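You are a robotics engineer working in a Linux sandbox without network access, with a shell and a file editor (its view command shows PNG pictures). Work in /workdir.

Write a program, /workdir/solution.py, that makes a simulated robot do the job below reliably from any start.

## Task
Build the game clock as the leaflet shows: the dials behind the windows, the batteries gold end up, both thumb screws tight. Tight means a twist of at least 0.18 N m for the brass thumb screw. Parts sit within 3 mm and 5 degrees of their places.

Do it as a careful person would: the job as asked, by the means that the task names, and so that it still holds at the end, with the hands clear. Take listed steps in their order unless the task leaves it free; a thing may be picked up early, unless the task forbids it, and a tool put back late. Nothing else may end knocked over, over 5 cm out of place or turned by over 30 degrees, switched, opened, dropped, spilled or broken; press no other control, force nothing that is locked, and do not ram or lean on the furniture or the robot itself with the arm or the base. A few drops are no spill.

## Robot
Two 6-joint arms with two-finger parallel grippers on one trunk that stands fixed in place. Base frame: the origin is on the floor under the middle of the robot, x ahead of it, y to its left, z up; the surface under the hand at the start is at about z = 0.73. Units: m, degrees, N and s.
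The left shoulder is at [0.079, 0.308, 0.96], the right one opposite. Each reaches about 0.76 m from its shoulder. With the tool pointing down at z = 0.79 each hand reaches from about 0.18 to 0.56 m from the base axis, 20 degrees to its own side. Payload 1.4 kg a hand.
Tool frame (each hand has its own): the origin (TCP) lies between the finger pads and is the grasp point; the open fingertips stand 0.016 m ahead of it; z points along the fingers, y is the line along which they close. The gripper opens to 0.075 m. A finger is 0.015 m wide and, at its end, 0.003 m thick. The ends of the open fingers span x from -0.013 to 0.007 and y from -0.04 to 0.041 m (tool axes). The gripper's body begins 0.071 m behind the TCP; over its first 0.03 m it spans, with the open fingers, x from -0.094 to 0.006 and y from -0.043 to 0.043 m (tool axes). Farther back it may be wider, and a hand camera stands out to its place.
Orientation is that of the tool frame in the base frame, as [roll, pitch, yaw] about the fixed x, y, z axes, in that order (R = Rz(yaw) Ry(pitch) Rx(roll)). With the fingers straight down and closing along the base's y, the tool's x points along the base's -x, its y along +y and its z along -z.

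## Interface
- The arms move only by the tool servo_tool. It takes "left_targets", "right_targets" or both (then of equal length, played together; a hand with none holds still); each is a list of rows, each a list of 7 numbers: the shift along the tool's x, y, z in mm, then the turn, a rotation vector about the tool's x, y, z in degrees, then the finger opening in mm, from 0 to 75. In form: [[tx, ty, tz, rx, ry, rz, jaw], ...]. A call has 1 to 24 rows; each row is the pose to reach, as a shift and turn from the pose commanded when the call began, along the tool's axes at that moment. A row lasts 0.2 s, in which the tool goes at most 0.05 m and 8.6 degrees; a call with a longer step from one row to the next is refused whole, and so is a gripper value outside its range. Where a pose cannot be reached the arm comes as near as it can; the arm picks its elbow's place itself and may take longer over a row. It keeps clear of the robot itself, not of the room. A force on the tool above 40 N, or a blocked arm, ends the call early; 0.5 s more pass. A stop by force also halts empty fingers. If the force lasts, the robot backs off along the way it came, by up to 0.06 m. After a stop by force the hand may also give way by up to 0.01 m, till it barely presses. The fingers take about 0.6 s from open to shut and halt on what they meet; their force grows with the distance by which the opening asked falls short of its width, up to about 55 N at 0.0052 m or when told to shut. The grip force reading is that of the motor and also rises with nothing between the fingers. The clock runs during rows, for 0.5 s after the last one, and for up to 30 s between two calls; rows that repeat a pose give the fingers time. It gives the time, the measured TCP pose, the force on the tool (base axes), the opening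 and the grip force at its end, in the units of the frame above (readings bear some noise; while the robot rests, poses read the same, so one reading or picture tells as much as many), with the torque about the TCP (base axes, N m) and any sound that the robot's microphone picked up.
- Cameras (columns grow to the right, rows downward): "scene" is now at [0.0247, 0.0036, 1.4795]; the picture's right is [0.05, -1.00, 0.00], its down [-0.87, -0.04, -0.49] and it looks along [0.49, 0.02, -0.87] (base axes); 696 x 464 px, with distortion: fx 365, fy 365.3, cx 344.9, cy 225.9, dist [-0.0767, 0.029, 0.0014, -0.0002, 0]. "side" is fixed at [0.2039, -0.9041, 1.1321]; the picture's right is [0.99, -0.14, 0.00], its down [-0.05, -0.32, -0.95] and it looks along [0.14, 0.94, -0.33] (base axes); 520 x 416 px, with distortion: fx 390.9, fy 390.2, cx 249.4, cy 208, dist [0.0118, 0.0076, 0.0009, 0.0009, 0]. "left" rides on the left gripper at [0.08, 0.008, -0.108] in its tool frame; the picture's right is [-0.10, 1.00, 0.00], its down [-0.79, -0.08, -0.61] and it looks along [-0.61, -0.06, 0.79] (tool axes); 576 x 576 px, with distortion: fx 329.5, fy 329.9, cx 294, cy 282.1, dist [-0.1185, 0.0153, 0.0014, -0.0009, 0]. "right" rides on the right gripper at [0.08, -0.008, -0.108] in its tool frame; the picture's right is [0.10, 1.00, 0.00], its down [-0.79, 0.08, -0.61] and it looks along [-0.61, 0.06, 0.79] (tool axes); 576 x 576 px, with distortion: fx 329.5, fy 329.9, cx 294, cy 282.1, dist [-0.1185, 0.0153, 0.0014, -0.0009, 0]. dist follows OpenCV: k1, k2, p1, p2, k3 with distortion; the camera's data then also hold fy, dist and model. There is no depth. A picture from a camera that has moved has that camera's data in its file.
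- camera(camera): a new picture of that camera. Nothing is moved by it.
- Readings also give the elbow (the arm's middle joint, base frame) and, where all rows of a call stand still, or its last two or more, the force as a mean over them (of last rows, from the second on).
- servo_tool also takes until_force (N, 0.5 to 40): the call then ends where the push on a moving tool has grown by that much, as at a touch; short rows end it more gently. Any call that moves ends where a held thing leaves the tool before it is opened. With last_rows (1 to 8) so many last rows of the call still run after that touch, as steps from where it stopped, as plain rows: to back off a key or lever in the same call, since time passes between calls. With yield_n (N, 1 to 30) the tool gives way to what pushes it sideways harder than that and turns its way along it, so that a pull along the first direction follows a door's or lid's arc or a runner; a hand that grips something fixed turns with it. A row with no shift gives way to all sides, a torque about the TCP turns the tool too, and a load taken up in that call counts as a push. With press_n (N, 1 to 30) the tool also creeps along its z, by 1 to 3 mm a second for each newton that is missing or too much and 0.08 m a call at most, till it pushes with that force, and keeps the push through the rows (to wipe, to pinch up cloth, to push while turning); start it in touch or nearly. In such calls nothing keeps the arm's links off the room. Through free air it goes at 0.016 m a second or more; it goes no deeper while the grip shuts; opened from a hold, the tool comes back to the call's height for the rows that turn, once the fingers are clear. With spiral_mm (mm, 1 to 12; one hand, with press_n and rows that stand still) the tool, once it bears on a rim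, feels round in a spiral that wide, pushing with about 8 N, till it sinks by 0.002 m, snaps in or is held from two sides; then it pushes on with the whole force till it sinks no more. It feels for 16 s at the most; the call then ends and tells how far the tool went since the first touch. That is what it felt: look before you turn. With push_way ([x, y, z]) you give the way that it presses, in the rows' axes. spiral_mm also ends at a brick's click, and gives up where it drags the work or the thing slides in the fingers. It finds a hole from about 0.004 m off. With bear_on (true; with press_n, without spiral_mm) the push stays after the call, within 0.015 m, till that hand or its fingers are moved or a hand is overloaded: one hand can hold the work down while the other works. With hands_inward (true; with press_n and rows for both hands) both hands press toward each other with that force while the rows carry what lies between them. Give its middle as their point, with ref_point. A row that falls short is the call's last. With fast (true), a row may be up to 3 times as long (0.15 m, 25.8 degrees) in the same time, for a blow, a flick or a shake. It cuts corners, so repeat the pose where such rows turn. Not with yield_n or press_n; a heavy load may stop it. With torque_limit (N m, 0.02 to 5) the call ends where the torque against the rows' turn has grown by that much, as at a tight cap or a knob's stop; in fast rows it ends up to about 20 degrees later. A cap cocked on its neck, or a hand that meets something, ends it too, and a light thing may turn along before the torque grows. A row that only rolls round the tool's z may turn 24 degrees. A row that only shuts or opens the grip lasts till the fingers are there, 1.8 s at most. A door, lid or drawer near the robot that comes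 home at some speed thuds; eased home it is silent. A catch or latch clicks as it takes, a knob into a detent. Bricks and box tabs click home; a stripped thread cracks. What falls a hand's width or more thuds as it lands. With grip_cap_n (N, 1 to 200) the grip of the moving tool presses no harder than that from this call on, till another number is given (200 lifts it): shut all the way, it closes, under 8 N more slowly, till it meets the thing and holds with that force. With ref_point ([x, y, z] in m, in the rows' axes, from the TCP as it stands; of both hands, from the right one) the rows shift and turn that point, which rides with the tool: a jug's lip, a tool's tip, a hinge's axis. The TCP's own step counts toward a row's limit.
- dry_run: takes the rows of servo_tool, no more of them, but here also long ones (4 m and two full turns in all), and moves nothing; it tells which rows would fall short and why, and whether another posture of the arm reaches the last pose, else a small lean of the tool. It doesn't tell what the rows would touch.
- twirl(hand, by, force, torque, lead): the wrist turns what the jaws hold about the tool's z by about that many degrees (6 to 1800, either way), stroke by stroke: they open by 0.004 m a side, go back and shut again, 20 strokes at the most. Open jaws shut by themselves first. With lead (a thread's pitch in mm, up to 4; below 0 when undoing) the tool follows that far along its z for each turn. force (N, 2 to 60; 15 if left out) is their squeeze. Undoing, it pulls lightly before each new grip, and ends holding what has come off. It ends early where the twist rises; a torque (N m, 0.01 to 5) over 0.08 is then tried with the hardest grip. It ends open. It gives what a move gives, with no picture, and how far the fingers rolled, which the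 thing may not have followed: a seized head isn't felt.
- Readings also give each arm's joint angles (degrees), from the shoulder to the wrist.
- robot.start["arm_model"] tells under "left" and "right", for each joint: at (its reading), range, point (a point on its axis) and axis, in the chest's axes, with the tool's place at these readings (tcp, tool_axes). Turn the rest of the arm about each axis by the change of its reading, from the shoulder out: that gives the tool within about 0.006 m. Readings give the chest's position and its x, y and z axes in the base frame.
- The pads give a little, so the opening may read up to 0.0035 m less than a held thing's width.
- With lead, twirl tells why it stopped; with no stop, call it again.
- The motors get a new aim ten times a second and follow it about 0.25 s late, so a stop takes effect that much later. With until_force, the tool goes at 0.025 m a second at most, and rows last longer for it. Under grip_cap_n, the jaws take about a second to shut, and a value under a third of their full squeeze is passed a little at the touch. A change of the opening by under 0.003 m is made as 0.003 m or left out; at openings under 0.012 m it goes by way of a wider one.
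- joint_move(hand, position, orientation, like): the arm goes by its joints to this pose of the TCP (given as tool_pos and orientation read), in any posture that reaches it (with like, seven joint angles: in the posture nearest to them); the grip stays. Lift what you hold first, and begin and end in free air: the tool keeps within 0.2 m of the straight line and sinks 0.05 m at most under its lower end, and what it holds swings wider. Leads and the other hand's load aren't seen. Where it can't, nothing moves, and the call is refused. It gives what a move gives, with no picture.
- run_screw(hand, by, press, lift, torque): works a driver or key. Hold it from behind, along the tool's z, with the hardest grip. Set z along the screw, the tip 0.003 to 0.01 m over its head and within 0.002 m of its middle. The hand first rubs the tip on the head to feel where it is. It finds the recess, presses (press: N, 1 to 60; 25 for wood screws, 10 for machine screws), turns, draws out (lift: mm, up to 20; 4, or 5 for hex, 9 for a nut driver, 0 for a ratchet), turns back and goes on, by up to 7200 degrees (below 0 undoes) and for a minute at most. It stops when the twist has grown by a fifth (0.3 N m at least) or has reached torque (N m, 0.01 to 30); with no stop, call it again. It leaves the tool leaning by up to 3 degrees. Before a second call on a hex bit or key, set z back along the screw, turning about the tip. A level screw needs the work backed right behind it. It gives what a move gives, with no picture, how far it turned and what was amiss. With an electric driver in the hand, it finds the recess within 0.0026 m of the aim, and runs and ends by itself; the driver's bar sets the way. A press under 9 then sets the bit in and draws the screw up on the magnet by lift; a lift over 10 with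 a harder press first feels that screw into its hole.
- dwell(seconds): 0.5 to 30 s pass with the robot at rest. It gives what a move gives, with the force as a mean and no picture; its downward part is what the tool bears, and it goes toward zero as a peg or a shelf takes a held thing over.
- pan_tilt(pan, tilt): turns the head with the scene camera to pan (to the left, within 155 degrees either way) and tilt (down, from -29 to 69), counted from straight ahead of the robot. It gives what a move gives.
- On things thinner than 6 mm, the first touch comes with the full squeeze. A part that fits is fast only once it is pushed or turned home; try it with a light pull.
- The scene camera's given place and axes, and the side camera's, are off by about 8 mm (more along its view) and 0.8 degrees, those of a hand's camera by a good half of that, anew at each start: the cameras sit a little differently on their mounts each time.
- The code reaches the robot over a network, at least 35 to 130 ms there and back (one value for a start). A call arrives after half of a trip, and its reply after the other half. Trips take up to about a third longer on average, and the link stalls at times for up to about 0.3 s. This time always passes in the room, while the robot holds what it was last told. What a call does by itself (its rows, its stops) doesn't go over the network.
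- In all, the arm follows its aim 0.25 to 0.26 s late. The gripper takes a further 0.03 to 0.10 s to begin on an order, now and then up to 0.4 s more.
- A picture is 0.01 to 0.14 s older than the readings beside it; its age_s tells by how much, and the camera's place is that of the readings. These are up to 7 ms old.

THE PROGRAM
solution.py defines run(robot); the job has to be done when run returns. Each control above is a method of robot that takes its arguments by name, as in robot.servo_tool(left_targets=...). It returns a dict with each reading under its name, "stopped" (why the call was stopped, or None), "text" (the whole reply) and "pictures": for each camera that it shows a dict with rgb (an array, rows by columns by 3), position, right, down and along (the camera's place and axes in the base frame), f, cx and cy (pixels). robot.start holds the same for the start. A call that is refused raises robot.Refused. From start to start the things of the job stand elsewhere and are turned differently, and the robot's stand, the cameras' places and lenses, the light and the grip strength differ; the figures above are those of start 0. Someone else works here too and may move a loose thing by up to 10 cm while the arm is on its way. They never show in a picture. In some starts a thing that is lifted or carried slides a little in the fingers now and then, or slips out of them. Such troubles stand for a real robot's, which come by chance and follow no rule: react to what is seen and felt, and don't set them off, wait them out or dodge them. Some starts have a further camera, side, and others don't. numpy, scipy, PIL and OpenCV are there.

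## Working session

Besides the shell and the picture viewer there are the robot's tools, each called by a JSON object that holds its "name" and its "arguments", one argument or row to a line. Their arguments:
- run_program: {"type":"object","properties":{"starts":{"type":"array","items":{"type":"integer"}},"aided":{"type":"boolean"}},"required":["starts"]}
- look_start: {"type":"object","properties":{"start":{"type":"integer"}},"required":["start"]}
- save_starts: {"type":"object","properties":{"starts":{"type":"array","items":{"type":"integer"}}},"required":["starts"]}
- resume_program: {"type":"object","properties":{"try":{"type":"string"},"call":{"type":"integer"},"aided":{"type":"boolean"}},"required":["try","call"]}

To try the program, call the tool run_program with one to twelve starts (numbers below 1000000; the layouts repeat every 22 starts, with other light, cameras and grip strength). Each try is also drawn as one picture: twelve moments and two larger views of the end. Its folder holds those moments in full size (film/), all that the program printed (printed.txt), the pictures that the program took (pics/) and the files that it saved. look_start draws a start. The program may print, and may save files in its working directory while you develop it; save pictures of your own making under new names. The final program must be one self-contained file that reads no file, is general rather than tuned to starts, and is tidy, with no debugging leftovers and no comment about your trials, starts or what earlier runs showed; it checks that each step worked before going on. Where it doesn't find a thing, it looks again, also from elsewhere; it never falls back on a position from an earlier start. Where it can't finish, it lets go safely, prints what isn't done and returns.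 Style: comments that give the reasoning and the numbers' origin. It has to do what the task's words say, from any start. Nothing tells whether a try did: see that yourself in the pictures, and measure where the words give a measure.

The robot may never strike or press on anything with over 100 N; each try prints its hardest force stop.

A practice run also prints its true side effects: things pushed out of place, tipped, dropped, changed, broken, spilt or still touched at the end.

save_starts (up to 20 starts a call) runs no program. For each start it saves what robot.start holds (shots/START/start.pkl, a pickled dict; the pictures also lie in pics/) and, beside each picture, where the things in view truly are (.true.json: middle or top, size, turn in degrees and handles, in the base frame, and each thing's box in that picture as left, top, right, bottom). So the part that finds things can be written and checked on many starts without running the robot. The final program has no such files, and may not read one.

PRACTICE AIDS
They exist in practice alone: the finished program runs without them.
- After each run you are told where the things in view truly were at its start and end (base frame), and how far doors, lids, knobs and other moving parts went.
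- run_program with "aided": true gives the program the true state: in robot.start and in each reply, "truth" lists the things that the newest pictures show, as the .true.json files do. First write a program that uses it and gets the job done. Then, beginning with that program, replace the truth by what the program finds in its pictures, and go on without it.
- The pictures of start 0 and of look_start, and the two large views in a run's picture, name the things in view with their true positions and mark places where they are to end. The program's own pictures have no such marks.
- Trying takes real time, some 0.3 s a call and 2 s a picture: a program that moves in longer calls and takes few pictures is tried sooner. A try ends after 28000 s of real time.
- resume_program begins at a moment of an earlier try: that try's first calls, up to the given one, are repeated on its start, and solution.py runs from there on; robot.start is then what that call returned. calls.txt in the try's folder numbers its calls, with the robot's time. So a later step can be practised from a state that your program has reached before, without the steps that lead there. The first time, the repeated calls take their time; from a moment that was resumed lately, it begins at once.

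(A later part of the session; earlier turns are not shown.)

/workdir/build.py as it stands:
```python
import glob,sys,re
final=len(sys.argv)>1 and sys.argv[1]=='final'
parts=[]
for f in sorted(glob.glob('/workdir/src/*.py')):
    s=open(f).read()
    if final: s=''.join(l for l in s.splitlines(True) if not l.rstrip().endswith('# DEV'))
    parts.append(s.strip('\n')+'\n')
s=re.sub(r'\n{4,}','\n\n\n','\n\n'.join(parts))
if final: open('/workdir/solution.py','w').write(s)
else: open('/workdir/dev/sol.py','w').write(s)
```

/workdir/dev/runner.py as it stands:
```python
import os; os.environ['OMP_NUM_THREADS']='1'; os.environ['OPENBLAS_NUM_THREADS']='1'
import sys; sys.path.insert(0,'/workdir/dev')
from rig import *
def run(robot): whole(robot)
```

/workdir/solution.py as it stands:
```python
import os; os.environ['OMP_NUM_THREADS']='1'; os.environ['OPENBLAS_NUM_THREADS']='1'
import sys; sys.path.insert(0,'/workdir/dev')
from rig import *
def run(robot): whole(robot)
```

```bash
cd /workdir && cat src/60_motion.py
```

```text
# ----------------------------------------------------------------------------- collisions

def shut_hand():
    """The hand as spheres (x, y, z, radius) in the tool frame, the fingers as points; and the
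    side to which each moves when the hand opens."""
    points = []
    for z in np.array([16, 12, 8, 4, 0, -6, -12, -20, -28, -35, -46, -52, -62]) * MM:
        far, thick = finger(z)
        count = int((FINGER_NEAR - far) / (5 * MM if z > -0.015 else 10 * MM)) + 2
        points.append(grid(np.linspace(far, FINGER_NEAR, count), (-thick, -1e-6, 1e-6, thick), [z], [0]))
    # Body, motor, and the camera on its stalk; each a few mm larger than it is.
    body = grid(np.linspace(-82, -5, 5), np.linspace(-36, 36, 5), [-85], [17])
    rest = [(-44, 0, -110, 37), (-44, 0, -140, 37), (-44, 0, -166, 42), (-85, 0, -100, 17),
            (90, 0, -120, 25), (55, 0, -125, 18), (20, 0, -120, 20)]
    spheres = np.vstack(points + [body * MM, np.array(rest) * MM])
    return spheres[:, :3], spheres[:, 3], np.outer(np.sign(spheres[:, 1]) * (spheres[:, 3] == 0), Y)


HAND, HAND_RADII, HAND_SIDES = shut_hand()


def hand_points(width):
    return HAND + np.multiply.outer(np.divide(width, 2), HAND_SIDES)


def arm_spheres(frames):
    """The motor that stands out from the wrist, then upper arm and forearm, as spheres:
    centres (..., n, 3) and radii."""
    joints = [F[..., :3, 3] for F in frames]
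    share = np.linspace(0, 1, 6)[:, None]
    links = [joints[j][..., None, :] * (1 - share) + joints[j + 1][..., None, :] * share for j in (1, 2)]
    centres = np.concatenate([apply(frames[4], [(0.072, 0, 0)])] + links, -2)
    return centres, np.r_[0.042, np.tile(np.linspace(0.048, 0.056, 6), 2)]


def nearest(points, radii, scene, cap):
    """For each row of spheres (n, m, 3): its least distance from (shape, pose) pairs, up to cap."""
    least = np.full(len(points), cap)
    for shape, T in scene:
        rows, cols = np.nonzero(norm(points - apply(T, shape.middle)) < shape.radius + radii + cap)
        local = apply(inv(T), points[rows, cols])
        near = (np.abs(local - shape.middle) - (shape.high - shape.middle)).max(-1) < radii[cols] + cap
        np.minimum.at(least, rows[near], shape.distance(local[near]) - radii[cols[near]])
    return least


# The slab that the arms stand on and their feet, as far out as dry_run finds the robot's body.
STAND = Shape([box("dark", (-300, 158), (-520, 520), (700, 905))]
              + both(lambda s: [rod("dark", 105, (905, 1000), (60, s * 300))]))


class Hand:
    """Moves one arm, and knows what is in its way."""
    # Friction holds each joint back by about this much; both ways are learnt as it moves.
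    BAND = np.array([0.25, 0.8, 0.55, 0.5, 0.45, 0.35]) * DEG
    STIFFNESS = np.array([80, 80, 80, 30, 10, 10.0])  # N m / rad, from the sag under the case

    def __init__(self, robot, world, arm):
        self.robot, self.world, self.arm = robot, world, arm
        self.other = next(a for a in world.arms if a is not arm)
        self.lag = np.array([-self.BAND, self.BAND])
        self.jaw, self.load, self.home = arm.width, 0.0, arm.q.copy()
        self.span = 0.0  # the opening that was read when it gripped what it holds
        self.balks = 0  # how often that has failed to go into its seat since
        self.reply = robot.start
        self.sync()

    def held(self):
        return next(iter(self.world.children(self.arm)), None)

    def lost_hold(self):
        """The fingers have closed further, to under half: what they held is gone."""
        return self.held() is not None and self.arm.width < self.span / 2

    # -- what is in the way

    def spheres(self, arm, q, width, carried=None):
        frames = arm.frames(q)
        load = apply(carried[1], carried[0].body) if carried else np.zeros((0, 3))
        centres, radii = arm_spheres(frames)
        points = apply(frames[-1], hand_points(width)), apply(frames[-1], load), centres
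        return np.concatenate(points, -2), np.r_[HAND_RADII, np.zeros(len(load)), radii]

    def clearance(self, q, width=None, carried=None, scene=None, cap=0.03, alone=False):
        """The least distance from the surroundings, up to cap, at each of the postures q.

        carried: (shape, pose in the tool) of what the hand holds. scene: (shape, pose) pairs.
        alone: as if the other arm were parked.
        """
        world = self.world
        if scene is None:
            scene = world.obstacles()
        reached, q = room(q) > 0, np.nan_to_num(q)
        points, radii = self.spheres(self.arm, q, self.jaw if width is None else width, carried)
        height = points[..., 2] - TABLE - radii
        aside = np.maximum(world.ground.at(world.ground.free, points) - radii, height - 0.3)
        walls = world.ground.at(world.ground.room, points) - radii
        # The fingertips may come as near to the table as a low part needs them to.
        least = np.minimum(np.min([height + 3 * MM * (radii == 0), aside, walls], (0, 2)),
                           nearest(points, radii, scene, cap))
        least = np.minimum(least, nearest(points[:, :-12], radii[:-12], [(STAND, np.eye(4))], cap))
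        if carried:
            # A load stays above the table, in case it slips out.
            middle = apply(self.arm.tool(q) @ carried[1], carried[0].middle)
            least = np.minimum(least, np.maximum(world.ground.at(world.ground.inside, middle) / 2, 7 * MM))
        if not alone:
            theirs, sizes = self.spheres(self.other, self.other.q, self.other.width)
            # Every fifth point will do, with 15 mm to spare.
            a, b = (np.flatnonzero((r > 0) | (np.arange(len(r)) % 5 == 0)) for r in (radii, sizes))
            apart = norm(points[:, a, None] - theirs[b]) - radii[a, None] - sizes[b] - 0.015
            least = np.minimum(least, apart.min((1, 2)))
        return np.where(reached, least, -1)

    def burden(self):
        thing = self.held()
        return thing and (thing.shape, thing.local)

    # -- moving

    def take(self, reply):
        """Takes in the readings of a reply."""
        for arm in self.world.arms:
            before = arm.q
            arm.read(reply)
            self.world.moved(arm, norm(arm.q - before))
        self.reply = reply
        self.log("read", reply)  # DEV

    def command(self, q):
        """Commands a posture near by outright. Tells whether the robot took that.

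        Rows count from the last command, which is never told; and the robot cuts a command
        short without a word where the arm is nearly stretched.
        """
        name, T = self.arm.name, chain(self.arm.base, q)[-1]
        angles = Rotation.from_matrix(T[:3, :3]).as_euler("xyz", degrees=True)
        try:
            self.take(self.robot.joint_move(hand=name, position=T[:3, 3].tolist(), orientation=angles.tolist(),
                                            like=list(self.reply[name + "_joint angles"])))
        except self.robot.Refused:
            say("  refused", __import__("sys").exc_info()[1])  # DEV
            return False
        self.aim = q
        return True

    def sync(self):
        """Commands the posture that is read or, close to the robot's body, one nearer to home."""
        self.push = np.zeros(6)
        if not any(self.command(self.arm.q + share * (self.home - self.arm.q)) for share in (0, 0.05, 0.15, 0.4)):
            raise Trouble(f"the {self.arm.name} arm is stuck")

    def send(self, aims, **options):
        """Commands these joint angles in turn, a row each, as poses of the tool."""
        rows = [self.aim]
        for aim in aims:
            step = gap(*chain(self.arm.base, np.array([rows[-1], aim]))[-1])
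            count = int(max(norm(step[:3]) / 0.04, norm(step[3:]) / (7.5 * DEG))) + 1
            rows += list(np.linspace(rows[-1], aim, count + 1)[1:])
        for first in range(0, len(rows) - 1, 24):
            part = np.array(rows[first:first + 25])
            poses = chain(self.arm.base, part)[-1]
            targets = np.c_[gap(poses[0], poses[1:]) / np.repeat((MM, DEG), 3),
                            np.full(len(part) - 1, min(self.jaw / MM, 75))]
            self.aim = part[-1]
            try:
                self.take(self.robot.servo_tool(**{self.arm.name + "_targets": targets.tolist()}, **options))
                reason = self.reply["stopped"] or "out of reach" * ("out of reach" in self.reply["text"])
            except self.robot.Refused as refusal:
                reason = str(refusal)
            if reason:
                self.sync()
                raise Stopped(f"the {self.arm.name} arm was stopped: {reason}")

    def follow(self, path, free=True, **options):
        """Takes the motors along a path, aiming ahead by friction's lag and the load's sag.

        Returns how far the joints ended short. In free air the lags are corrected by that.
        """
        path, pushes, last = np.array(path), [], self.arm.q
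        if room(path).min() < -DEG:
            raise Trouble(f"a move is out of the {self.arm.name} arm's reach")
        for q in path:
            self.push = np.clip(self.push + (q - last) / (0.1 * DEG), -1, 1)
            pushes.append(self.push)
            last = q
        frames = chain(self.arm.base, path)
        sag = levers(frames, frames[-1][:, :3, 3], -Z * self.load) / self.STIFFNESS
        lags = self.lag.mean(0) + np.array(pushes) * np.diff(self.lag, axis=0) / 2
        # The shoulder's friction grows with its load: by half of the usual for each 0.25 m.
        lags[:, 1] *= 0.3 + 0.6 * self.arm.lever(path)[:, 1]
        aims = path - sag + lags
        self.send(list(aims) + [aims[-1]], **options)
        short = path[-1] - self.arm.q
        self.arm.side = np.where(np.abs(self.push) > 0.99, self.push, self.arm.side)
        if free:
            self.learn(short)
        self.log("follow", path[-1], self.aim, self.push, self.arm.q, self.load, free)  # DEV
        return short

    def learn(self, short, gain=0.35):
        self.lag += gain * np.clip(short, -DEG, DEG) * (np.outer((-1, 1), self.push) > 0.99)

    def grip(self, width):
        """Opens or shuts the fingers; the arm keeps its aim."""
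        if abs(width - self.jaw) > 0.5 * MM:
            self.jaw = width
            self.send([self.aim] * 2)

    def straight(self, start, end, step=4 * MM):
        """Motor angles along a straight line of the tool, between two true poses."""
        way = gap(start, end)
        count = int(max(norm(way[:3]) / step, norm(way[3:]) / (step * 5))) + 1
        return self.arm.angles(start @ nudge(np.outer(np.arange(1, count + 1) / count, way)), self.arm.side)

    def glide(self, end, step=6 * MM, free=True):
        """Moves the tool straight to a true pose."""
        return self.follow(self.straight(self.arm.tool(), end, step), free)

    def raised(self, q, lift):
        """A posture with the hand about so much higher: straight up if possible, else by
        leaning the upper arm back, which always is."""
        T = self.arm.tool(q)
        inward = unit((self.arm.base[:3, 3] - T[:3, 3]) * (1, 1, 0))
        for slant in (0, 0.5, 1):
            higher = self.arm.angles(shifted(T, lift * (Z + slant * inward)))
            if room(higher) > 2 * DEG:
                return higher
        return q - np.eye(6)[1] * lift / norm((T[:3, 3] - self.arm.base[:3, 3])[:2])

    def route(self, start, goal, carried):
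        """Corner postures of a free way between two postures, or None.

        If it can, the way keeps 25 mm clear, except near its ends, where it may begin as tight
        as the ends themselves; and it passes above the tallest part (0.11 m), since someone
        may have moved one.
        """
        ends = self.clearance(np.array([start, goal]), carried=carried)
        tips = self.arm.tool(np.array([start, goal]))[:, :3, 3]
        known = {}

        def clear(a, b, floor, margin):
            q = np.linspace(a, b, int(np.abs(b - a).max() / (2.5 * DEG)) + 3)
            away = self.arm.tool(q)[:, None, :3, 3] - tips
            if ((away[..., 2] < 0.8 * norm(away[..., :2]) - 0.02).all(1) & (away[:, 0, 2] + tips[0, 2] < floor)).any():
                return False
            if (key := a.tobytes() + b.tobytes()) not in known:
                known[key] = self.clearance(q, carried=carried)
            need = np.minimum((np.minimum(ends, 0.4 * margin) + 8 * margin * norm(away)).min(1), margin)
            return (known[key] > need - 2 * MM).all()

        lifts = (0, 0.04, 0.09, 0.14, 0.2)
        ups, downs = ([self.raised(q, lift) if lift else q for lift in lifts] for q in (start, goal))
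        for rule in ((TABLE + 0.13, 0.025), (TABLE + 0.13, 0.012), (0, 0.012), (0, 0.006)):
            for i, j in sorted(np.ndindex(5, 5), key=lambda ij: sum(ij) + 0.1 * max(ij)):
                corners = [start, ups[i], downs[j], goal]
                if all(clear(*corners[k:k + 2], *rule) for k in (1, 0, 2)):
                    return corners[1 + (i == 0):3] + [goal] * (j > 0)
        return None

    def travel(self, goal):
        """Goes to a posture by a free way, easing into each corner."""
        if room(goal) < 0:
            raise Trouble(f"a place is out of the {self.arm.name} arm's reach")
        corners = self.route(self.arm.q, goal, self.burden())
        if corners is None:
            raise Trouble(f"the {self.arm.name} arm finds no free way")
        path = [self.arm.q]
        for corner in corners:
            poses = self.arm.tool(np.linspace(path[-1], corner, 9))
            steps = gap(poses[:-1], poses[1:])
            pace = 0.6 if self.load > 3 else 1
            count = int(max(norm(steps[:, :3]).sum() / 0.03, norm(steps[:, 3:]).sum() / (6 * DEG)) / pace) + 3
            ease = np.interp(np.arange(1, count + 1), np.arange(count + 1), np.r_[0, np.cumsum(
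                np.minimum(np.minimum(np.arange(1, count + 1), np.arange(count, 0, -1)), 3))])
            path += list(path[-1] + np.outer(ease / ease[-1], corner - path[-1]))
        self.follow(path[1:], free=False)
        before = self.arm.tool()  # DEV
        if not self.command(self.aim):
            self.sync()
        if norm(gap(before, self.arm.tool())[:3]) > 2 * MM: say("  anchor", gap(before, self.arm.tool()))  # DEV
        if np.abs(goal - self.arm.q).max() > 4 * DEG:
            self.sync()
            raise Trouble(f"the {self.arm.name} arm did not get where it was sent")

    def rise(self, lift):
        """Backs off upward, as the hand came."""
        self.follow(np.linspace(self.arm.q, self.raised(self.arm.q, lift), int(lift / 0.01) + 2)[1:], free=False)

    def park(self):
        """Takes the arm out of the way: drawn in, high, and as far to its side as there is room.
        With a load it stays out over the table."""
        rests = np.array([(np.sign(self.arm.base[1, 3]) * aside, *bends, 0, 0) for aside in (45, 30, 15, 0)
                          for bends in [(0, 10, -25), (15, -5, -25)] * bool(self.held()) or [(-15, 5, -10)]]) * DEG
        rest = rests[np.argmax(np.minimum(self.clearance(rests, carried=self.burden(), alone=True), 0.028))]
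        if np.abs(self.arm.q - rest).max() > 5 * DEG:
            self.travel(rest)

    def look(self):
        picture = self.robot.camera(camera=self.arm.name)["pictures"][self.arm.name]
        self.log("look", picture)  # DEV
        return self.world.digest(self.arm, picture)

    def log(self, *a):  # DEV
        pass  # DEV
```

```bash
cd /workdir && python build.py && cp dev/runner.py solution.py && cat dev/rig.py
```

```text
"""development wrapper: logs everything for replay, saves checkpoints for resume_program"""
import sys,pickle,time,cv2,numpy as np,traceback,glob,os
sys.path.insert(0,'/workdir/dev')
import sol
from sol import *
np.set_printoptions(precision=2,suppress=True,linewidth=200)
LOG=open('rec.pkl','wb')
def rec(*a): pickle.dump(a,LOG);LOG.flush()
def hlog(self,what,*a):
    if what=='read': rec('read',{k:v for k,v in a[0].items() if k!='pictures'})
    elif what=='look':
        p=dict(a[0]);p['rgb']=cv2.imencode('.png',p['rgb'])[1];rec('look',self.arm.name,p,[x.side.copy() for x in self.world.arms],pickle.dumps((self.world.arms,self.world.things,self.world.P[:72+6*26,:72+6*26].astype(float),self.world.pictures,self.world.case,self.world.sought)))
    else: rec(what,self.arm.name,*a)
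Hand.log=hlog
class Counted:
    def __init__(s,robot,n=0): s.robot,s.n,s.start,s.Refused=robot,n,robot.start,robot.Refused
    def __getattr__(s,k):
        def f(**kw):
            s.n+=1;return getattr(s.robot,k)(**kw)
        return f
def checkpoint(b,name):
    r=b.hands[0].robot
    for h in b.hands: h.robot=None;h.reply={k:v for k,v in h.reply.items() if k!='pictures'}
    pickle.dump((b,r.n),open('c%d.pkl'%r.n,'wb'));print('== %s | call %d look %d t %.0f cpu %.0f'%(name,r.n,b.world.pictures,b.active.reply['time_s'],time.process_time()))
    for h in b.hands: h.robot=r
Builder.mark=checkpoint
def restore(robot,path):
    b,n=pickle.load(open(path,'rb'));r=Counted(robot,n) if robot else None
    for h in b.hands: h.robot=r
    for t in b.world.things: t.shape=SHAPES[t.kind]
    if not hasattr(b,'placed'): b.placed=b.world.case is not None and b.site is None
    old=b.seats;b.planner=Planner(b.world,b.hands);b.seats=b.planner.seats
    for s,o in zip(b.seats,old): s.thing,s.twist=o.thing,o.twist
    for h in b.hands: h.balks=getattr(h,'balks',0)
    b.scout.lure=getattr(b.scout,'lure',1.);b.shoves=getattr(b,'shoves',4);b.world.astray=set();b.world.excused=getattr(b.world,'excused',None) or []
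    return b
def begin(robot):
    rec('start',robot.start)
    return Builder(Counted(robot))
def inventory(b):
    for t in b.world.things:
        T=t.pose();print('  ',t.kind,t.belief,np.round(t.middle()*1000),'yaw %.0f tilt %.0f'%(np.arctan2(T[1,0],T[0,0])/DEG,angle_between(T[:3,2],Z)/DEG))
def quiet(f):
    def g(*a):
        out=sys.stdout;sys.stdout=open('log.txt','w',buffering=1)
        try: f(*a)
        except Exception: traceback.print_exc(file=sys.stdout);print('CRASH')
        sys.stdout=out;L=open('log.txt').read().splitlines();T={}
        for l in L:
            if l.startswith(('Trouble','Giving','The ','CRASH')): T[l[:90]]=T.get(l[:90],0)+1
        print(' | '.join('%dx %s'%(n,l.replace('Trouble: ','')) for l,n in T.items())[:600])
    return g
@quiet
def whole(robot):
    b=begin(robot);b.attempt(b.survey);inventory(b);b.build();b.finish();checkpoint(b,'end')
@quiet
def onward(robot,path):
    b=restore(robot,path);b.build();b.finish();checkpoint(b,'end')
```

{"name": "run_program", "arguments": {
  "starts": [133,135,136,137,139,140,142,147,148,149,152,153]
}}

```text
start 133: the program ran to its end; ended at 1470 s after 758 calls; force stops 0; side effects: none; picture: runs/039_start133/film.png
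truly, at the start (base frame, m): wooden clock case middle [0.631, -0.053, 0.782], turned -97.0 degrees; clear dial pane middle [0.535, 0.236, 0.778], turned -95.0 degrees; clock movement middle [0.46, 0.304, 0.768], turned -105.0 degrees; blue battery middle [0.471, 0.049, 0.755], turned -71.0 degrees; black clock plunger middle [0.447, 0.503, 0.75], turned 54.0 degrees; clock movement middle [0.439, -0.462, 0.768], turned 77.0 degrees; blue battery middle [0.348, -0.138, 0.755], turned -77.0 degrees; white clock plunger middle [0.491, -0.012, 0.75], turned -121.0 degrees; orange rocker bar middle [0.54, -0.303, 0.734], turned -114.0 degrees; wooden clock top middle [0.669, -0.347, 0.745], turned -92.0 degrees; brass thumb screw middle [0.326, 0.119, 0.739], turned 149.0 degrees; brass thumb screw middle [0.4, -0.156, 0.739], turned -175.0 degrees; small parts holder middle [0.36, -0.33, 0.741], turned -90.0 degrees; small parts holder middle [0.36, 0.27, 0.741], turned -90.0 degrees; rocker rest middle [0.395, -0.03, 0.736], turned -90.0 degrees; pane holder middle [0.536, 0.236, 0.74], turned -95.0 degrees
truly, at the end (base frame, m): wooden clock case middle [0.32, 0.06, 0.782], turned -91.0 degrees; clear dial pane middle [0.291, 0.061, 0.785], turned 89.0 degrees; clock movement middle [0.309, 0.104, 0.784], turned -91.0 degrees; blue battery middle [0.339, 0.103, 0.801], turned -143.0 degrees; black clock plunger middle [0.321, 0.103, 0.85], turned 12.0 degrees; clock movement middle [0.308, 0.018, 0.784], turned -91.0 degrees; blue battery middle [0.338, 0.017, 0.801], turned -88.0 degrees; white clock plunger middle [0.319, 0.017, 0.85], turned -99.0 degrees; orange rocker bar middle [0.319, 0.06, 0.826], turned -91.0 degrees; wooden clock top middle [0.32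, 0.06, 0.843], turned -91.0 degrees; brass thumb screw middle [0.321, 0.155, 0.841], turned 54.0 degrees; brass thumb screw middle [0.318, -0.035, 0.841], turned -159.0 degrees; small parts holder middle [0.36, -0.33, 0.741], turned -90.0 degrees; small parts holder middle [0.36, 0.27, 0.741], turned -90.0 degrees
1x the rocker lies otherwise than it seemed. | 1x The clock is built; its screws took 0.27 and 0.32 N m.

start 135: the program ran to its end; ended at 1330 s after 672 calls; force stops 0; side effects: none; picture: runs/039_start135/film.png
truly, at the start (base frame, m): wooden clock case middle [0.508, 0.263, 0.782], turned -171.0 degrees; clear dial pane middle [0.525, 0.548, 0.778], turned -84.0 degrees; clock movement middle [0.214, 0.256, 0.768], turned 139.0 degrees; blue battery middle [0.263, 0.435, 0.755], turned 70.0 degrees; black clock plunger middle [0.364, 0.335, 0.75], turned 86.0 degrees; clock movement middle [0.314, -0.222, 0.768], turned -97.0 degrees; blue battery middle [0.364, 0.251, 0.755], turned -81.0 degrees; white clock plunger middle [0.213, 0.031, 0.75], turned -130.0 degrees; orange rocker bar middle [0.282, 0.126, 0.734], turned -109.0 degrees; wooden clock top middle [0.502, 0.055, 0.745], turned 52.0 degrees; brass thumb screw middle [0.343, 0.517, 0.739], turned -139.0 degrees; brass thumb screw middle [0.347, 0.009, 0.739], turned 133.0 degrees; small parts holder middle [0.26, -0.03, 0.741], turned -90.0 degrees; rocker rest middle [0.295, 0.27, 0.736], turned -90.0 degrees; small parts holder middle [0.26, 0.57, 0.741], turned -90.0 degrees; pane holder middle [0.526, 0.548, 0.74], turned -84.0 degrees
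truly, at the end (base frame, m): wooden clock case middle [0.445, 0.204, 0.782], turned 63.0 degrees; clear dial pane middle [0.47, 0.191, 0.785], turned -117.0 degrees; clock movement middle [0.436, 0.16, 0.784], turned 63.0 degrees; blue battery middle [0.408, 0.174, 0.801], turned -90.0 degrees; black clock plunger middle [0.425, 0.165, 0.85], turned 55.0 degrees; clock movement middle [0.475, 0.237, 0.784], turned 63.0 degrees; blue battery middle [0.447, 0.251, 0.801], turned -149.0 degrees; white clock plunger middle [0.464, 0.242, 0.85], turned -92.0 degrees; orange rocker bar middle [0.445, 0.204, 0.826], turned 63.0 degrees; wooden clock top middle [0.444, 0.204, 0.843], turned -117.0 degrees; brass thumb screw middle [0.402, 0.119, 0.841], turned 132.0 degrees; brass thumb screw middle [0.487, 0.289, 0.841], turned 165.0 degrees; small parts holder middle [0.26, 0.57, 0.741], turned -90.0 degrees; rocker rest middle [0.295, 0.27, 0.736], turned -90.0 degrees
6x the left arm was stopped: out of reach. | 1x The clock is built; its screws took 0.26 and 0.31 N m.

start 136: the program ran to its end; ended at 1286 s after 641 calls; force stops 0; side effects: none; picture: runs/039_start136/film.png
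truly, at the start (base frame, m): wooden clock case middle [0.49, 0.108, 0.782], turned -91.0 degrees; clear dial pane middle [0.512, 0.359, 0.778], turned -95.0 degrees; clock movement middle [0.32, 0.229, 0.768], turned -27.0 degrees; blue battery middle [0.249, 0.305, 0.755], turned -123.0 degrees; black clock plunger middle [0.581, 0.224, 0.75], turned -90.0 degrees; clock movement middle [0.589, -0.026, 0.768], turned -131.0 degrees; blue battery middle [0.56, 0.104, 0.755], turned -31.0 degrees; white clock plunger middle [0.401, -0.19, 0.75], turned 169.0 degrees; orange rocker bar middle [0.277, 0.084, 0.734], turned 117.0 degrees; wooden clock top middle [0.509, -0.229, 0.745], turned -90.0 degrees; brass thumb screw middle [0.405, 0.265, 0.739], turned 79.0 degrees; brass thumb screw middle [0.605, -0.164, 0.739], turned -30.0 degrees; small parts holder middle [0.31, 0.37, 0.741], turned -90.0 degrees; rocker rest middle [0.345, 0.07, 0.736], turned -90.0 degrees; small parts holder middle [0.31, -0.23, 0.741], turned -90.0 degrees; pane holder middle [0.513, 0.359, 0.74], turned -95.0 degrees
truly, at the end (base frame, m): wooden clock case middle [0.339, -0.054, 0.782], turned 161.0 degrees; clear dial pane middle [0.348, -0.027, 0.785], turned 161.0 degrees; clock movement middle [0.384, -0.056, 0.784], turned 161.0 degrees; blue battery middle [0.374, -0.086, 0.801], turned 49.0 degrees; black clock plunger middle [0.38, -0.069, 0.85], turned -103.0 degrees; clock movement middle [0.302, -0.029, 0.784], turned 161.0 degrees; blue battery middle [0.292, -0.059, 0.801], turned 172.0 degrees; white clock plunger middle [0.298, -0.041, 0.85], turned -155.0 degrees; orange rocker bar middle [0.339, -0.054, 0.826], turned -19.0 degrees; wooden clock top middle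 [0.339, -0.055, 0.843], turned -19.0 degrees; brass thumb screw middle [0.429, -0.084, 0.841], turned 170.0 degrees; brass thumb screw middle [0.249, -0.024, 0.841], turned -74.0 degrees; small parts holder middle [0.31, 0.37, 0.741], turned -90.0 degrees; small parts holder middle [0.31, -0.23, 0.741], turned -90.0 degrees
1x the hand does not get down to the battery. | 1x the screw lies otherwise than it seemed. | 1x The clock is built; its screws took 0.26 and 0.27 N m.

start 137: the program ran to its end; ended at 852 s after 486 calls; force stops 0; side effects: none; picture: runs/039_start137/film.png
truly, at the start (base frame, m): wooden clock case middle [0.561, 0.127, 0.782], turned 104.0 degrees; clear dial pane middle [0.623, 0.365, 0.778], turned -92.0 degrees; clock movement middle [0.433, 0.594, 0.768], turned -3.0 degrees; blue battery middle [0.505, 0.269, 0.755], turned -180.0 degrees; black clock plunger middle [0.56, 0.307, 0.75], turned 124.0 degrees; clock movement middle [0.503, -0.136, 0.768], turned -43.0 degrees; blue battery middle [0.458, -0.235, 0.755], turned 179.0 degrees; white clock plunger middle [0.354, -0.03, 0.75], turned 41.0 degrees; orange rocker bar middle [0.405, 0.26, 0.734], turned -40.0 degrees; wooden clock top middle [0.731, -0.146, 0.745], turned 91.0 degrees; brass thumb screw middle [0.358, 0.397, 0.739], turned -100.0 degrees; brass thumb screw middle [0.365, -0.165, 0.739], turned -76.0 degrees; small parts holder middle [0.41, 0.42, 0.741], turned -90.0 degrees; small parts holder middle [0.41, -0.18, 0.741], turned -90.0 degrees; rocker rest middle [0.445, 0.12, 0.736], turned -90.0 degrees
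truly, at the end (base frame, m): wooden clock case middle [0.479, 0.32, 0.782], turned 75.0 degrees; clear dial pane middle [0.507, 0.313, 0.785], turned -105.0 degrees; clock movement middle [0.479, 0.275, 0.784], turned 75.0 degrees; blue battery middle [0.45, 0.283, 0.801], turned 142.0 degrees; black clock plunger middle [0.56, 0.307, 0.75], turned 124.0 degrees; clock movement middle [0.5, 0.358, 0.784], turned 75.0 degrees; blue battery middle [0.471, 0.366, 0.801], turned -135.0 degrees; white clock plunger middle [0.354, -0.03, 0.75], turned 41.0 degrees; orange rocker bar middle [0.479, 0.319, 0.826], turned 75.0 degrees; wooden clock top middle [0.736, -0.147, 0.745], turned 93.0 degrees; brass thumb screw middle [0.358, 0.397, 0.739], turned -100.0 degrees; brass thumb screw middle [0.365, -0.165, 0.739], turned -76.0 degrees; small parts holder middle [0.41, 0.42, 0.741], turned -90.0 degrees; small parts holder middle [0.41, -0.18, 0.741], turned -90.0 degrees
1x the left arm was stopped: stopped in row 10 (left hand): the held thing left the  | 1x The case was dropped. | 1x the top can't be made out from above it. | 1x the fingers did not close on the top as they should. | 1x Giving up on the top (part 7).

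start 139: the program ran to its end; ended at 3749 s after 1866 calls; force stops 0; side effects: none; picture: runs/039_start139/film.png
truly, at the start (base frame, m): wooden clock case middle [0.502, -0.073, 0.782], turned 88.0 degrees; clear dial pane middle [0.601, 0.165, 0.778], turned -100.0 degrees; clock movement middle [0.502, 0.143, 0.768], turned -144.0 degrees; blue battery middle [0.5, 0.205, 0.755], turned 158.0 degrees; black clock plunger middle [0.249, 0.252, 0.75], turned 102.0 degrees; clock movement middle [0.417, -0.492, 0.768], turned -155.0 degrees; blue battery middle [0.325, -0.211, 0.755], turned -165.0 degrees; white clock plunger middle [0.553, -0.225, 0.75], turned -8.0 degrees; orange rocker bar middle [0.38, -0.021, 0.744], turned -8.0 degrees; wooden clock top middle [0.558, -0.342, 0.745], turned 17.0 degrees; brass thumb screw middle [0.296, 0.046, 0.739], turned 63.0 degrees; brass thumb screw middle [0.372, -0.261, 0.739], turned -131.0 degrees; small parts holder middle [0.31, -0.38, 0.741], turned -90.0 degrees; small parts holder middle [0.31, 0.22, 0.741], turned -90.0 degrees; rocker rest middle [0.374, 0.028, 0.736], turned -75.0 degrees
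truly, at the end (base frame, m): wooden clock case middle [0.36, -0.141, 0.782], turned 179.0 degrees; clear dial pane middle [0.361, -0.112, 0.785], turned -1.0 degrees; clock movement middle [0.318, -0.128, 0.784], turned 179.0 degrees; blue battery middle [0.317, -0.159, 0.801], turned 24.0 degrees; black clock plunger middle [0.403, -0.141, 0.85], turned 42.0 degrees; clock movement middle [0.403, -0.131, 0.784], turned 179.0 degrees; blue battery middle [0.402, -0.161, 0.801], turned 0.0 degrees; white clock plunger middle [0.317, -0.139, 0.85], turned -75.0 degrees; orange rocker bar middle [0.36, -0.141, 0.826], turned -1.0 degrees; wooden clock top middle [0.36, -0.14, 0.843], turned -1.0 degrees; brass thumb screw middle [0.455, -0.142, 0.841], turned 143.0 degrees; brass thumb screw middle [-0.132, -0.111, 0.058], turned 132.0 degrees; small parts holder middle [0.31, -0.38, 0.741], turned -90.0 degrees; small parts holder middle [0.31, 0.22, 0.741], turned -90.0 degrees
1x the black plunger can't be made out from above it. | 1x not found: black plunger. | 2x a screw does not get tight. | 3x the fingers missed a screw's head. | 1x the screw is not in its seat. | 10x not found: screw. | 1x Giving up on the screw (part 11).

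start 140: the program ran to its end; ended at 2965 s after 1614 calls; force stops 0; side effects: none; picture: runs/039_start140/film.png
truly, at the start (base frame, m): wooden clock case middle [0.511, 0.194, 0.782], turned 122.0 degrees; clear dial pane middle [0.528, 0.43, 0.778], turned -87.0 degrees; clock movement middle [0.364, 0.641, 0.768], turned 87.0 degrees; blue battery middle [0.215, 0.395, 0.755], turned -110.0 degrees; black clock plunger middle [0.355, 0.554, 0.75], turned 90.0 degrees; clock movement middle [0.478, -0.291, 0.768], turned -49.0 degrees; blue battery middle [0.215, -0.172, 0.755], turned -66.0 degrees; white clock plunger middle [0.433, -0.055, 0.75], turned 79.0 degrees; orange rocker bar middle [0.329, 0.005, 0.734], turned -18.0 degrees; wooden clock top middle [0.522, -0.08, 0.745], turned -84.0 degrees; brass thumb screw middle [0.37, 0.309, 0.739], turned 111.0 degrees; brass thumb screw middle [0.232, -0.106, 0.739], turned 103.0 degrees; small parts holder middle [0.27, -0.16, 0.741], turned -87.0 degrees; rocker rest middle [0.295, 0.17, 0.736], turned -90.0 degrees; small parts holder middle [0.26, 0.47, 0.741], turned -90.0 degrees; pane holder middle [0.529, 0.43, 0.74], turned -87.0 degrees
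truly, at the end (base frame, m): wooden clock case middle [0.253, 0.161, 0.782], turned 73.0 degrees; clear dial pane middle [0.279, 0.153, 0.785], turned 73.0 degrees; clock movement middle [0.25, 0.117, 0.784], turned 72.0 degrees; blue battery middle [0.247, 0.208, 0.801], turned -173.0 degrees; black clock plunger middle [0.24, 0.119, 0.85], turned -14.0 degrees; clock movement middle [0.276, 0.198, 0.784], turned 72.0 degrees; blue battery middle [0.221, 0.125, 0.801], turned -72.0 degrees; white clock plunger middle [0.266, 0.201, 0.85], turned -112.0 degrees; orange rocker bar middle [0.253, 0.161, 0.826], turned -107.0 degrees; wooden clock top middle [0.253, 0.16, 0.843], turned -107.0 degrees; brass thumb screw middle [0.224, 0.07, 0.841], turned 1.0 degrees; brass thumb screw middle [0.281, 0.252, 0.847], turned -91.0 degrees; small parts holder middle [0.26, 0.47, 0.741], turned -90.0 degrees; small parts holder middle [0.271, -0.159, 0.741], turned -87.0 degrees
1x the rocker lies otherwise than it seemed. | 1x the rocker is not where it was. | 1x the right arm was stopped: out of reach. | 2x the case is not where it was. | 1x a place is out of the left arm's reach. | 11x not found: case. | 1x Giving up on finding the case.

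start 142: the program ran to its end; ended at 1453 s after 755 calls; force stops 0; side effects: none; picture: runs/039_start142/film.png
truly, at the start (base frame, m): wooden clock case middle [0.553, -0.079, 0.782], turned -101.0 degrees; clear dial pane middle [0.552, 0.215, 0.778], turned -86.0 degrees; clock movement middle [0.46, 0.247, 0.768], turned -37.0 degrees; blue battery middle [0.449, 0.32, 0.755], turned 82.0 degrees; black clock plunger middle [0.257, -0.156, 0.75], turned -70.0 degrees; clock movement middle [0.624, -0.325, 0.768], turned 0.0 degrees; blue battery middle [0.339, -0.185, 0.755], turned 167.0 degrees; white clock plunger middle [0.316, -0.268, 0.75], turned 30.0 degrees; orange rocker bar middle [0.455, 0.084, 0.734], turned 71.0 degrees; wooden clock top middle [0.496, -0.326, 0.745], turned -93.0 degrees; brass thumb screw middle [0.427, -0.025, 0.739], turned 18.0 degrees; brass thumb screw middle [0.417, -0.331, 0.739], turned 4.0 degrees; rocker rest middle [0.345, -0.08, 0.736], turned -90.0 degrees; small parts holder middle [0.31, -0.38, 0.741], turned -90.0 degrees; small parts holder middle [0.31, 0.22, 0.741], turned -90.0 degrees; pane holder middle [0.553, 0.215, 0.74], turned -86.0 degrees
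truly, at the end (base frame, m): wooden clock case middle [0.343, 0.042, 0.782], turned 30.0 degrees; clear dial pane middle [0.357, 0.018, 0.785], turned 30.0 degrees; clock movement middle [0.31, 0.012, 0.784], turned 30.0 degrees; black clock plunger middle [0.305, 0.021, 0.85], turned -162.0 degrees; clock movement middle [0.385, 0.055, 0.784], turned 29.0 degrees; blue battery middle [0.371, 0.08, 0.801], turned 16.0 degrees; white clock plunger middle [0.38, 0.064, 0.85], turned 148.0 degrees; orange rocker bar middle [0.343, 0.042, 0.826], turned -153.0 degrees; wooden clock top middle [0.342, 0.042, 0.843], turned -150.0 degrees; brass thumb screw middle [0.425, 0.089, 0.841], turned 133.0 degrees; brass thumb screw middle [0.261, -0.005, 0.841], turned -95.0 degrees; small parts holder middle [0.31, -0.38, 0.741], turned -90.0 degrees; small parts holder middle [0.31, 0.22, 0.741], turned -90.0 degrees
1x the screw lies otherwise than it seemed. | 1x the case is not where it was. | 1x a move is out of the right arm's reach. | 1x the right arm was stopped: stopped in row 6 (right hand): the held thing left the | 1x The screw was dropped. | 1x The clock is built; its screws took 0.31 and 0.29 N m.

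start 147: the program ran to its end; ended at 1376 s after 678 calls; force stops 0; side effects: none; picture: runs/039_start147/film.png
truly, at the start (base frame, m): wooden clock case middle [0.571, 0.179, 0.782], turned -97.0 degrees; clear dial pane middle [0.429, 0.447, 0.778], turned -71.0 degrees; clock movement middle [0.467, 0.286, 0.768], turned 107.0 degrees; blue battery middle [0.522, 0.319, 0.755], turned -91.0 degrees; black clock plunger middle [0.207, 0.607, 0.75], turned -7.0 degrees; clock movement middle [0.377, 0.243, 0.768], turned 53.0 degrees; blue battery middle [0.241, 0.241, 0.755], turned -93.0 degrees; white clock plunger middle [0.208, 0.046, 0.75], turned 73.0 degrees; orange rocker bar middle [0.257, 0.146, 0.734], turned -79.0 degrees; wooden clock top middle [0.431, -0.12, 0.745], turned -9.0 degrees; brass thumb screw middle [0.397, 0.582, 0.739], turned -105.0 degrees; brass thumb screw middle [0.305, 0.076, 0.739], turned -175.0 degrees; small parts holder middle [0.26, -0.03, 0.741], turned -90.0 degrees; rocker rest middle [0.295, 0.27, 0.736], turned -90.0 degrees; pane holder middle [0.43, 0.448, 0.74], turned -71.0 degrees; small parts holder middle [0.26, 0.57, 0.741], turned -90.0 degrees
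truly, at the end (base frame, m): wooden clock case middle [0.427, 0.055, 0.782], turned -117.0 degrees; clear dial pane middle [0.402, 0.068, 0.785], turned -117.0 degrees; clock movement middle [0.4, 0.021, 0.784], turned -116.0 degrees; blue battery middle [0.464, 0.085, 0.801], turned -112.0 degrees; black clock plunger middle [0.446, 0.094, 0.85], turned 85.0 degrees; clock movement middle [0.437, 0.098, 0.784], turned -116.0 degrees; blue battery middle [0.426, 0.008, 0.801], turned -19.0 degrees; white clock plunger middle [0.408, 0.017, 0.85], turned -71.0 degrees; orange rocker bar middle [0.427, 0.055, 0.826], turned -116.0 degrees; wooden clock top middle [0.427, 0.055, 0.843], turned 63.0 degrees; brass thumb screw middle [0.47, 0.14, 0.841], turned 67.0 degrees; brass thumb screw middle [0.385, -0.03, 0.841], turned 87.0 degrees; small parts holder middle [0.26, 0.57, 0.741], turned -90.0 degrees; rocker rest middle [0.295, 0.27, 0.736], turned -90.0 degrees; pane holder middle [0.43, 0.448, 0.74], turned -71.0 degrees
1x the movement can't be made out from above it. | 1x The clock is built; its screws took 0.32 and 0.29 N m.

start 148: the program ran to its end; ended at 1337 s after 683 calls; force stops 0; side effects: none; picture: runs/039_start148/film.png
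truly, at the start (base frame, m): wooden clock case middle [0.635, 0.153, 0.782], turned -177.0 degrees; clear dial pane middle [0.587, 0.442, 0.778], turned -94.0 degrees; clock movement middle [0.368, 0.264, 0.768], turned -79.0 degrees; blue battery middle [0.567, 0.313, 0.755], turned 42.0 degrees; black clock plunger middle [0.371, 0.625, 0.75], turned 81.0 degrees; clock movement middle [0.475, 0.016, 0.768], turned -86.0 degrees; blue battery middle [0.393, -0.209, 0.755], turned 171.0 degrees; white clock plunger middle [0.468, -0.145, 0.75], turned -76.0 degrees; orange rocker bar middle [0.505, 0.283, 0.734], turned 98.0 degrees; wooden clock top middle [0.624, -0.051, 0.745], turned -60.0 degrees; brass thumb screw middle [0.462, 0.606, 0.739], turned 86.0 degrees; brass thumb screw middle [0.488, -0.08, 0.739], turned 10.0 degrees; small parts holder middle [0.41, -0.08, 0.741], turned -90.0 degrees; small parts holder middle [0.41, 0.52, 0.741], turned -90.0 degrees; rocker rest middle [0.445, 0.22, 0.736], turned -90.0 degrees; pane holder middle [0.588, 0.442, 0.74], turned -94.0 degrees
truly, at the end (base frame, m): wooden clock case middle [0.355, 0.179, 0.782], turned -91.0 degrees; clear dial pane middle [0.326, 0.18, 0.785], turned 89.0 degrees; clock movement middle [0.344, 0.223, 0.784], turned -91.0 degrees; blue battery middle [0.375, 0.222, 0.801], turned 139.0 degrees; black clock plunger middle [0.355, 0.222, 0.85], turned -48.0 degrees; clock movement middle [0.342, 0.137, 0.784], turned -91.0 degrees; blue battery middle [0.373, 0.136, 0.801], turned 93.0 degrees; white clock plunger middle [0.353, 0.136, 0.85], turned -62.0 degrees; orange rocker bar middle [0.354, 0.179, 0.826], turned 89.0 degrees; wooden clock top middle [0.354, 0.179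, 0.843], turned -91.0 degrees; brass thumb screw middle [0.352, 0.084, 0.841], turned -139.0 degrees; brass thumb screw middle [0.357, 0.274, 0.841], turned 25.0 degrees; small parts holder middle [0.41, 0.52, 0.741], turned -90.0 degrees; small parts holder middle [0.41, -0.08, 0.741], turned -90.0 degrees
1x the left arm was stopped: out of reach. | 1x the case is not where it was. | 1x The clock is built; its screws took 0.28 and 0.26 N m.

start 149: the program ran to its end; ended at 1269 s after 642 calls; force stops 0; side effects: none; picture: runs/039_start149/film.png
truly, at the start (base frame, m): wooden clock case middle [0.522, -0.059, 0.782], turned -82.0 degrees; clear dial pane middle [0.601, 0.211, 0.778], turned -117.0 degrees; clock movement middle [0.486, 0.175, 0.768], turned 131.0 degrees; blue battery middle [0.471, 0.388, 0.755], turned 146.0 degrees; black clock plunger middle [0.336, 0.423, 0.75], turned 140.0 degrees; clock movement middle [0.615, -0.223, 0.768], turned 14.0 degrees; blue battery middle [0.423, -0.365, 0.755], turned 25.0 degrees; white clock plunger middle [0.443, -0.227, 0.75], turned 120.0 degrees; orange rocker bar middle [0.641, -0.113, 0.734], turned 86.0 degrees; wooden clock top middle [0.569, -0.354, 0.745], turned -169.0 degrees; brass thumb screw middle [0.412, 0.109, 0.739], turned 156.0 degrees; brass thumb screw middle [0.447, -0.449, 0.739], turned 41.0 degrees; small parts holder middle [0.36, 0.27, 0.741], turned -90.0 degrees; rocker rest middle [0.395, -0.03, 0.736], turned -90.0 degrees; small parts holder middle [0.36, -0.33, 0.741], turned -90.0 degrees
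truly, at the end (base frame, m): wooden clock case middle [0.332, 0.048, 0.782], turned 90.0 degrees; clear dial pane middle [0.361, 0.048, 0.785], turned 90.0 degrees; clock movement middle [0.345, 0.091, 0.784], turned 90.0 degrees; blue battery middle [0.313, 0.092, 0.801], turned 145.0 degrees; black clock plunger middle [0.332, 0.005, 0.85], turned 73.0 degrees; clock movement middle [0.344, 0.005, 0.784], turned 90.0 degrees; blue battery middle [0.313, 0.005, 0.801], turned -5.0 degrees; white clock plunger middle [0.332, 0.091, 0.85], turned -118.0 degrees; orange rocker bar middle [0.333, 0.048, 0.826], turned 89.0 degrees; wooden clock top middle [0.332, 0.048, 0.843], turned -90.0 degrees; brass thumb screw middle [0.332, -0.047, 0.841], turned 127.0 degrees; brass thumb screw middle [0.333, 0.143, 0.841], turned 147.0 degrees; small parts holder middle [0.36, 0.27, 0.741], turned -90.0 degrees; small parts holder middle [0.36, -0.33, 0.741], turned -90.0 degrees
1x the left arm was stopped: stopped in row 8 (left hand): the held thing left the t | 1x The movement was dropped. | 1x The clock is built; its screws took 0.35 and 0.26 N m.

start 152: the program ran to its end; ended at 905 s after 498 calls; force stops 0; side effects: none; picture: runs/039_start152/film.png
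truly, at the start (base frame, m): wooden clock case middle [0.597, -0.03, 0.782], turned 67.0 degrees; clear dial pane middle [0.581, 0.313, 0.778], turned -61.0 degrees; clock movement middle [0.503, 0.145, 0.768], turned -101.0 degrees; blue battery middle [0.376, 0.238, 0.755], turned 66.0 degrees; black clock plunger middle [0.671, 0.135, 0.75], turned -125.0 degrees; clock movement middle [0.482, -0.311, 0.768], turned 84.0 degrees; blue battery middle [0.556, -0.283, 0.755], turned 69.0 degrees; white clock plunger middle [0.394, -0.163, 0.75], turned 89.0 degrees; orange rocker bar middle [0.483, -0.119, 0.734], turned -96.0 degrees; wooden clock top middle [0.699, -0.276, 0.745], turned -164.0 degrees; brass thumb screw middle [0.581, 0.178, 0.739], turned 17.0 degrees; brass thumb screw middle [0.421, -0.097, 0.739], turned -66.0 degrees; small parts holder middle [0.41, -0.28, 0.741], turned -90.0 degrees; rocker rest middle [0.445, 0.02, 0.736], turned -90.0 degrees; small parts holder middle [0.412, 0.197, 0.741], turned -91.0 degrees; pane holder middle [0.582, 0.313, 0.74], turned -61.0 degrees
truly, at the end (base frame, m): wooden clock case middle [0.378, 0.42, 0.782], turned 90.0 degrees; clear dial pane middle [0.406, 0.42, 0.785], turned 90.0 degrees; clock movement middle [0.388, 0.377, 0.784], turned 90.0 degrees; blue battery middle [0.359, 0.377, 0.801], turned 85.0 degrees; black clock plunger middle [0.379, 0.377, 0.85], turned -136.0 degrees; clock movement middle [0.389, 0.463, 0.784], turned 90.0 degrees; blue battery middle [0.359, 0.463, 0.801], turned -10.0 degrees; white clock plunger middle [0.734, -0.217, 0.742], turned 76.0 degrees; orange rocker bar middle [0.379, 0.42, 0.826], turned 90.0 degrees; wooden clock top middle [0.378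, 0.42, 0.843], turned -90.0 degrees; brass thumb screw middle [0.581, 0.178, 0.739], turned 17.0 degrees; brass thumb screw middle [0.421, -0.097, 0.739], turned -66.0 degrees; small parts holder middle [0.41, -0.28, 0.741], turned -90.0 degrees; small parts holder middle [0.412, 0.197, 0.741], turned -91.0 degrees
1x something is in the way above the pane. | 12x the white plunger lies otherwise than it seemed. | 1x Giving up on the white plunger (part 9).

start 153: the program ran to its end; ended at 1475 s after 728 calls; force stops 0; side effects: none; picture: runs/039_start153/film.png
truly, at the start (base frame, m): wooden clock case middle [0.536, 0.331, 0.782], turned 155.0 degrees; clear dial pane middle [0.561, 0.601, 0.778], turned -91.0 degrees; clock movement middle [0.326, 0.76, 0.768], turned -69.0 degrees; blue battery middle [0.645, 0.455, 0.755], turned 123.0 degrees; black clock plunger middle [0.457, 0.467, 0.75], turned 78.0 degrees; clock movement middle [0.287, 0.248, 0.768], turned 84.0 degrees; blue battery middle [0.505, -0.146, 0.755], turned 30.0 degrees; white clock plunger middle [0.568, 0.195, 0.75], turned 62.0 degrees; orange rocker bar middle [0.314, 0.444, 0.734], turned 40.0 degrees; wooden clock top middle [0.424, 0.038, 0.745], turned -88.0 degrees; brass thumb screw middle [0.518, 0.454, 0.739], turned 15.0 degrees; brass thumb screw middle [0.357, 0.214, 0.739], turned -121.0 degrees; small parts holder middle [0.31, 0.02, 0.741], turned -90.0 degrees; rocker rest middle [0.345, 0.32, 0.736], turned -90.0 degrees; small parts holder middle [0.31, 0.62, 0.741], turned -90.0 degrees
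truly, at the end (base frame, m): wooden clock case middle [0.459, 0.282, 0.782], turned 89.0 degrees; clear dial pane middle [0.487, 0.282, 0.785], turned 89.0 degrees; clock movement middle [0.469, 0.325, 0.784], turned 89.0 degrees; black clock plunger middle [0.457, 0.239, 0.85], turned 127.0 degrees; clock movement middle [0.468, 0.239, 0.784], turned 89.0 degrees; blue battery middle [0.44, 0.326, 0.801], turned 56.0 degrees; white clock plunger middle [0.459, 0.325, 0.85], turned 76.0 degrees; orange rocker bar middle [0.459, 0.282, 0.826], turned -91.0 degrees; wooden clock top middle [0.459, 0.282, 0.843], turned 89.0 degrees; brass thumb screw middle [0.457, 0.187, 0.841], turned 54.0 degrees; brass thumb screw middle [0.461, 0.377, 0.841], turned 80.0 degrees; small parts holder middle [0.31, 0.62, 0.741], turned -90.0 degrees; rocker rest middle [0.345, 0.32, 0.736], turned -90.0 degrees
1x the black plunger is not where it was. | 1x the black plunger lies otherwise than it seemed. | 1x The clock is built; its screws took 0.28 and 0.28 N m.
```

```bash
cd /workdir; grep -n -A60 "white plunger (part 9)" runs/039_start152/log.txt | head -70 | cut -c1-160
```

```text
240:== the white plunger (part 9) | call 440 look 117 t 789 cpu 91
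241-white plunger left cost 0.5 17 tilt 30/30 skew 0 t 788.6
242-  look 0 True False [0.0, -0.1, -0.0, 0.0, 0.0, -0.0]
243-  look 1 True False [5.4, 115.5, 32.2, 75.3, 24.0, -43.5]
244-Trouble: the white plunger lies otherwise than it seemed.
245:== the white plunger (part 9) | call 448 look 119 t 802 cpu 91
246-white plunger right cost 7.0 None tilt 0/16 skew 0 t 691.9
247-  look 0 True False [-43.7, -2.8, -0.1, -0.0, -0.0, 2.4]
248-Trouble: the white plunger lies otherwise than it seemed.
249:== the white plunger (part 9) | call 456 look 120 t 821 cpu 93
250-white plunger right cost 7.4 None tilt 30/46 skew 0 t 820.7
251-  look 0 True False [-14.4, 0.3, 8.3, 0.7, -0.0, 1.2]
252-Trouble: the white plunger lies otherwise than it seemed.
253:== the white plunger (part 9) | call 460 look 121 t 828 cpu 94
254-white plunger right cost 7.1 None tilt 10/26 skew 0 t 827.8
255-  look 0 True False [-17.5, 0.3, 3.1, -0.2, -0.0, -1.1]
256-Trouble: the white plunger lies otherwise than it seemed.
257:== the white plunger (part 9) | call 464 look 122 t 835 cpu 96
258-white plunger right cost 8.2 None tilt 25/36 skew 0 t 835.0
259-  look 0 True False [-15.6, -0.2, 5.6, -0.2, 0.2, -0.5]
260-Trouble: the white plunger lies otherwise than it seemed.
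261:== the white plunger (part 9) | call 468 look 123 t 842 cpu 98
262-white plunger right cost 8.7 None tilt 33/46 skew 0 t 841.9
263-  look 0 True False [-14.2, -13.4, 17.5, -51.5, -71.4, -89.2]
264-Trouble: the white plunger lies otherwise than it seemed.
265:== the white plunger (part 9) | call 472 look 124 t 850 cpu 100
266-white plunger right cost 5.0 None tilt 27/50 skew 0 t 849.5
267-  look 0 True False [21.8, -29.7, 21.6, -80.6, 7.0, 96.1]
268-Trouble: the white plunger lies otherwise than it seemed.
269:== the white plunger (part 9) | call 476 look 125 t 860 cpu 101
270-white plunger right cost 7.4 None tilt 30/46 skew 0 t 859.7
271-  look 0 True False [-19.6, -0.9, 11.3, 0.6, -0.0, 1.0]
272-Trouble: the white plunger lies otherwise than it seemed.
273:== the white plunger (part 9) | call 480 look 126 t 870 cpu 103
274-white plunger right cost 9.5 None tilt 50/50 skew 0 t 870.2
275-  look 0 True False [-10.2, 0.9, 12.1, 0.5, -0.0, 0.4]
276-Trouble: the white plunger lies otherwise than it seemed.
277:== the white plunger (part 9) | call 484 look 127 t 877 cpu 105
278-white plunger right cost 8.2 None tilt 33/46 skew 0 t 877.1
279-  look 0 True False [-14.9, -0.1, 8.5, 0.4, -0.2, 0.8]
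280-Trouble: the white plunger lies otherwise than it seemed.
281:== the white plunger (part 9) | call 488 look 128 t 884 cpu 106
282-white plunger right cost 9.8 None tilt 52/52 skew 0 t 884.2
283-  look 0 True False [-11.8, 1.2, 13.6, -0.1, -0.1, -0.1]
284-Trouble: the white plunger lies otherwise than it seemed.
285:== the white plunger (part 9) | call 492 look 129 t 892 cpu 108
286-white plunger right cost 10.4 None tilt 52/50 skew 0 t 891.8
287-  look 0 True False [-11.9, 0.2, 14.3, -0.2, 0.1, -0.2]
288-Trouble: the white plunger lies otherwise than it seemed.
289:Giving up on the white plunger (part 9).
290-Not done: the white plunger is not in; the screw is not in; the screw is not in
291-== end | call 498 look 130 t 811 cpu 110
```

```bash
cd /workdir && cat dev/trk.py; cd dev; python trk.py 039_start152 95 130 "white plunger" 2>&1 | tail -40; python trk.py 036_start117 97 116 "white plunger" | tail -30
```

```text
"""trk.py run lo hi kinds..: estimates after each look that saw them"""
from rr import *
L=[x for x in load(sys.argv[1]) if x[0]=='look']
lo,hi=map(int,sys.argv[2:4])
np.set_printoptions(precision=0,suppress=True,linewidth=200)
for i in range(lo+1,min(hi,len(L))):
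    arms,things,P,n,case,sought=pickle.loads(L[i][4])
    for t in things: t.shape=SHAPES[t.kind]
    s=' '.join(f"{t.kind[:6]}{t.middle()/MM}" for t in things if t.seen==n and t.kind.replace(' ','_') in sys.argv[4:])
    if s: print(i-1,L[i-1][1][0],s)
```

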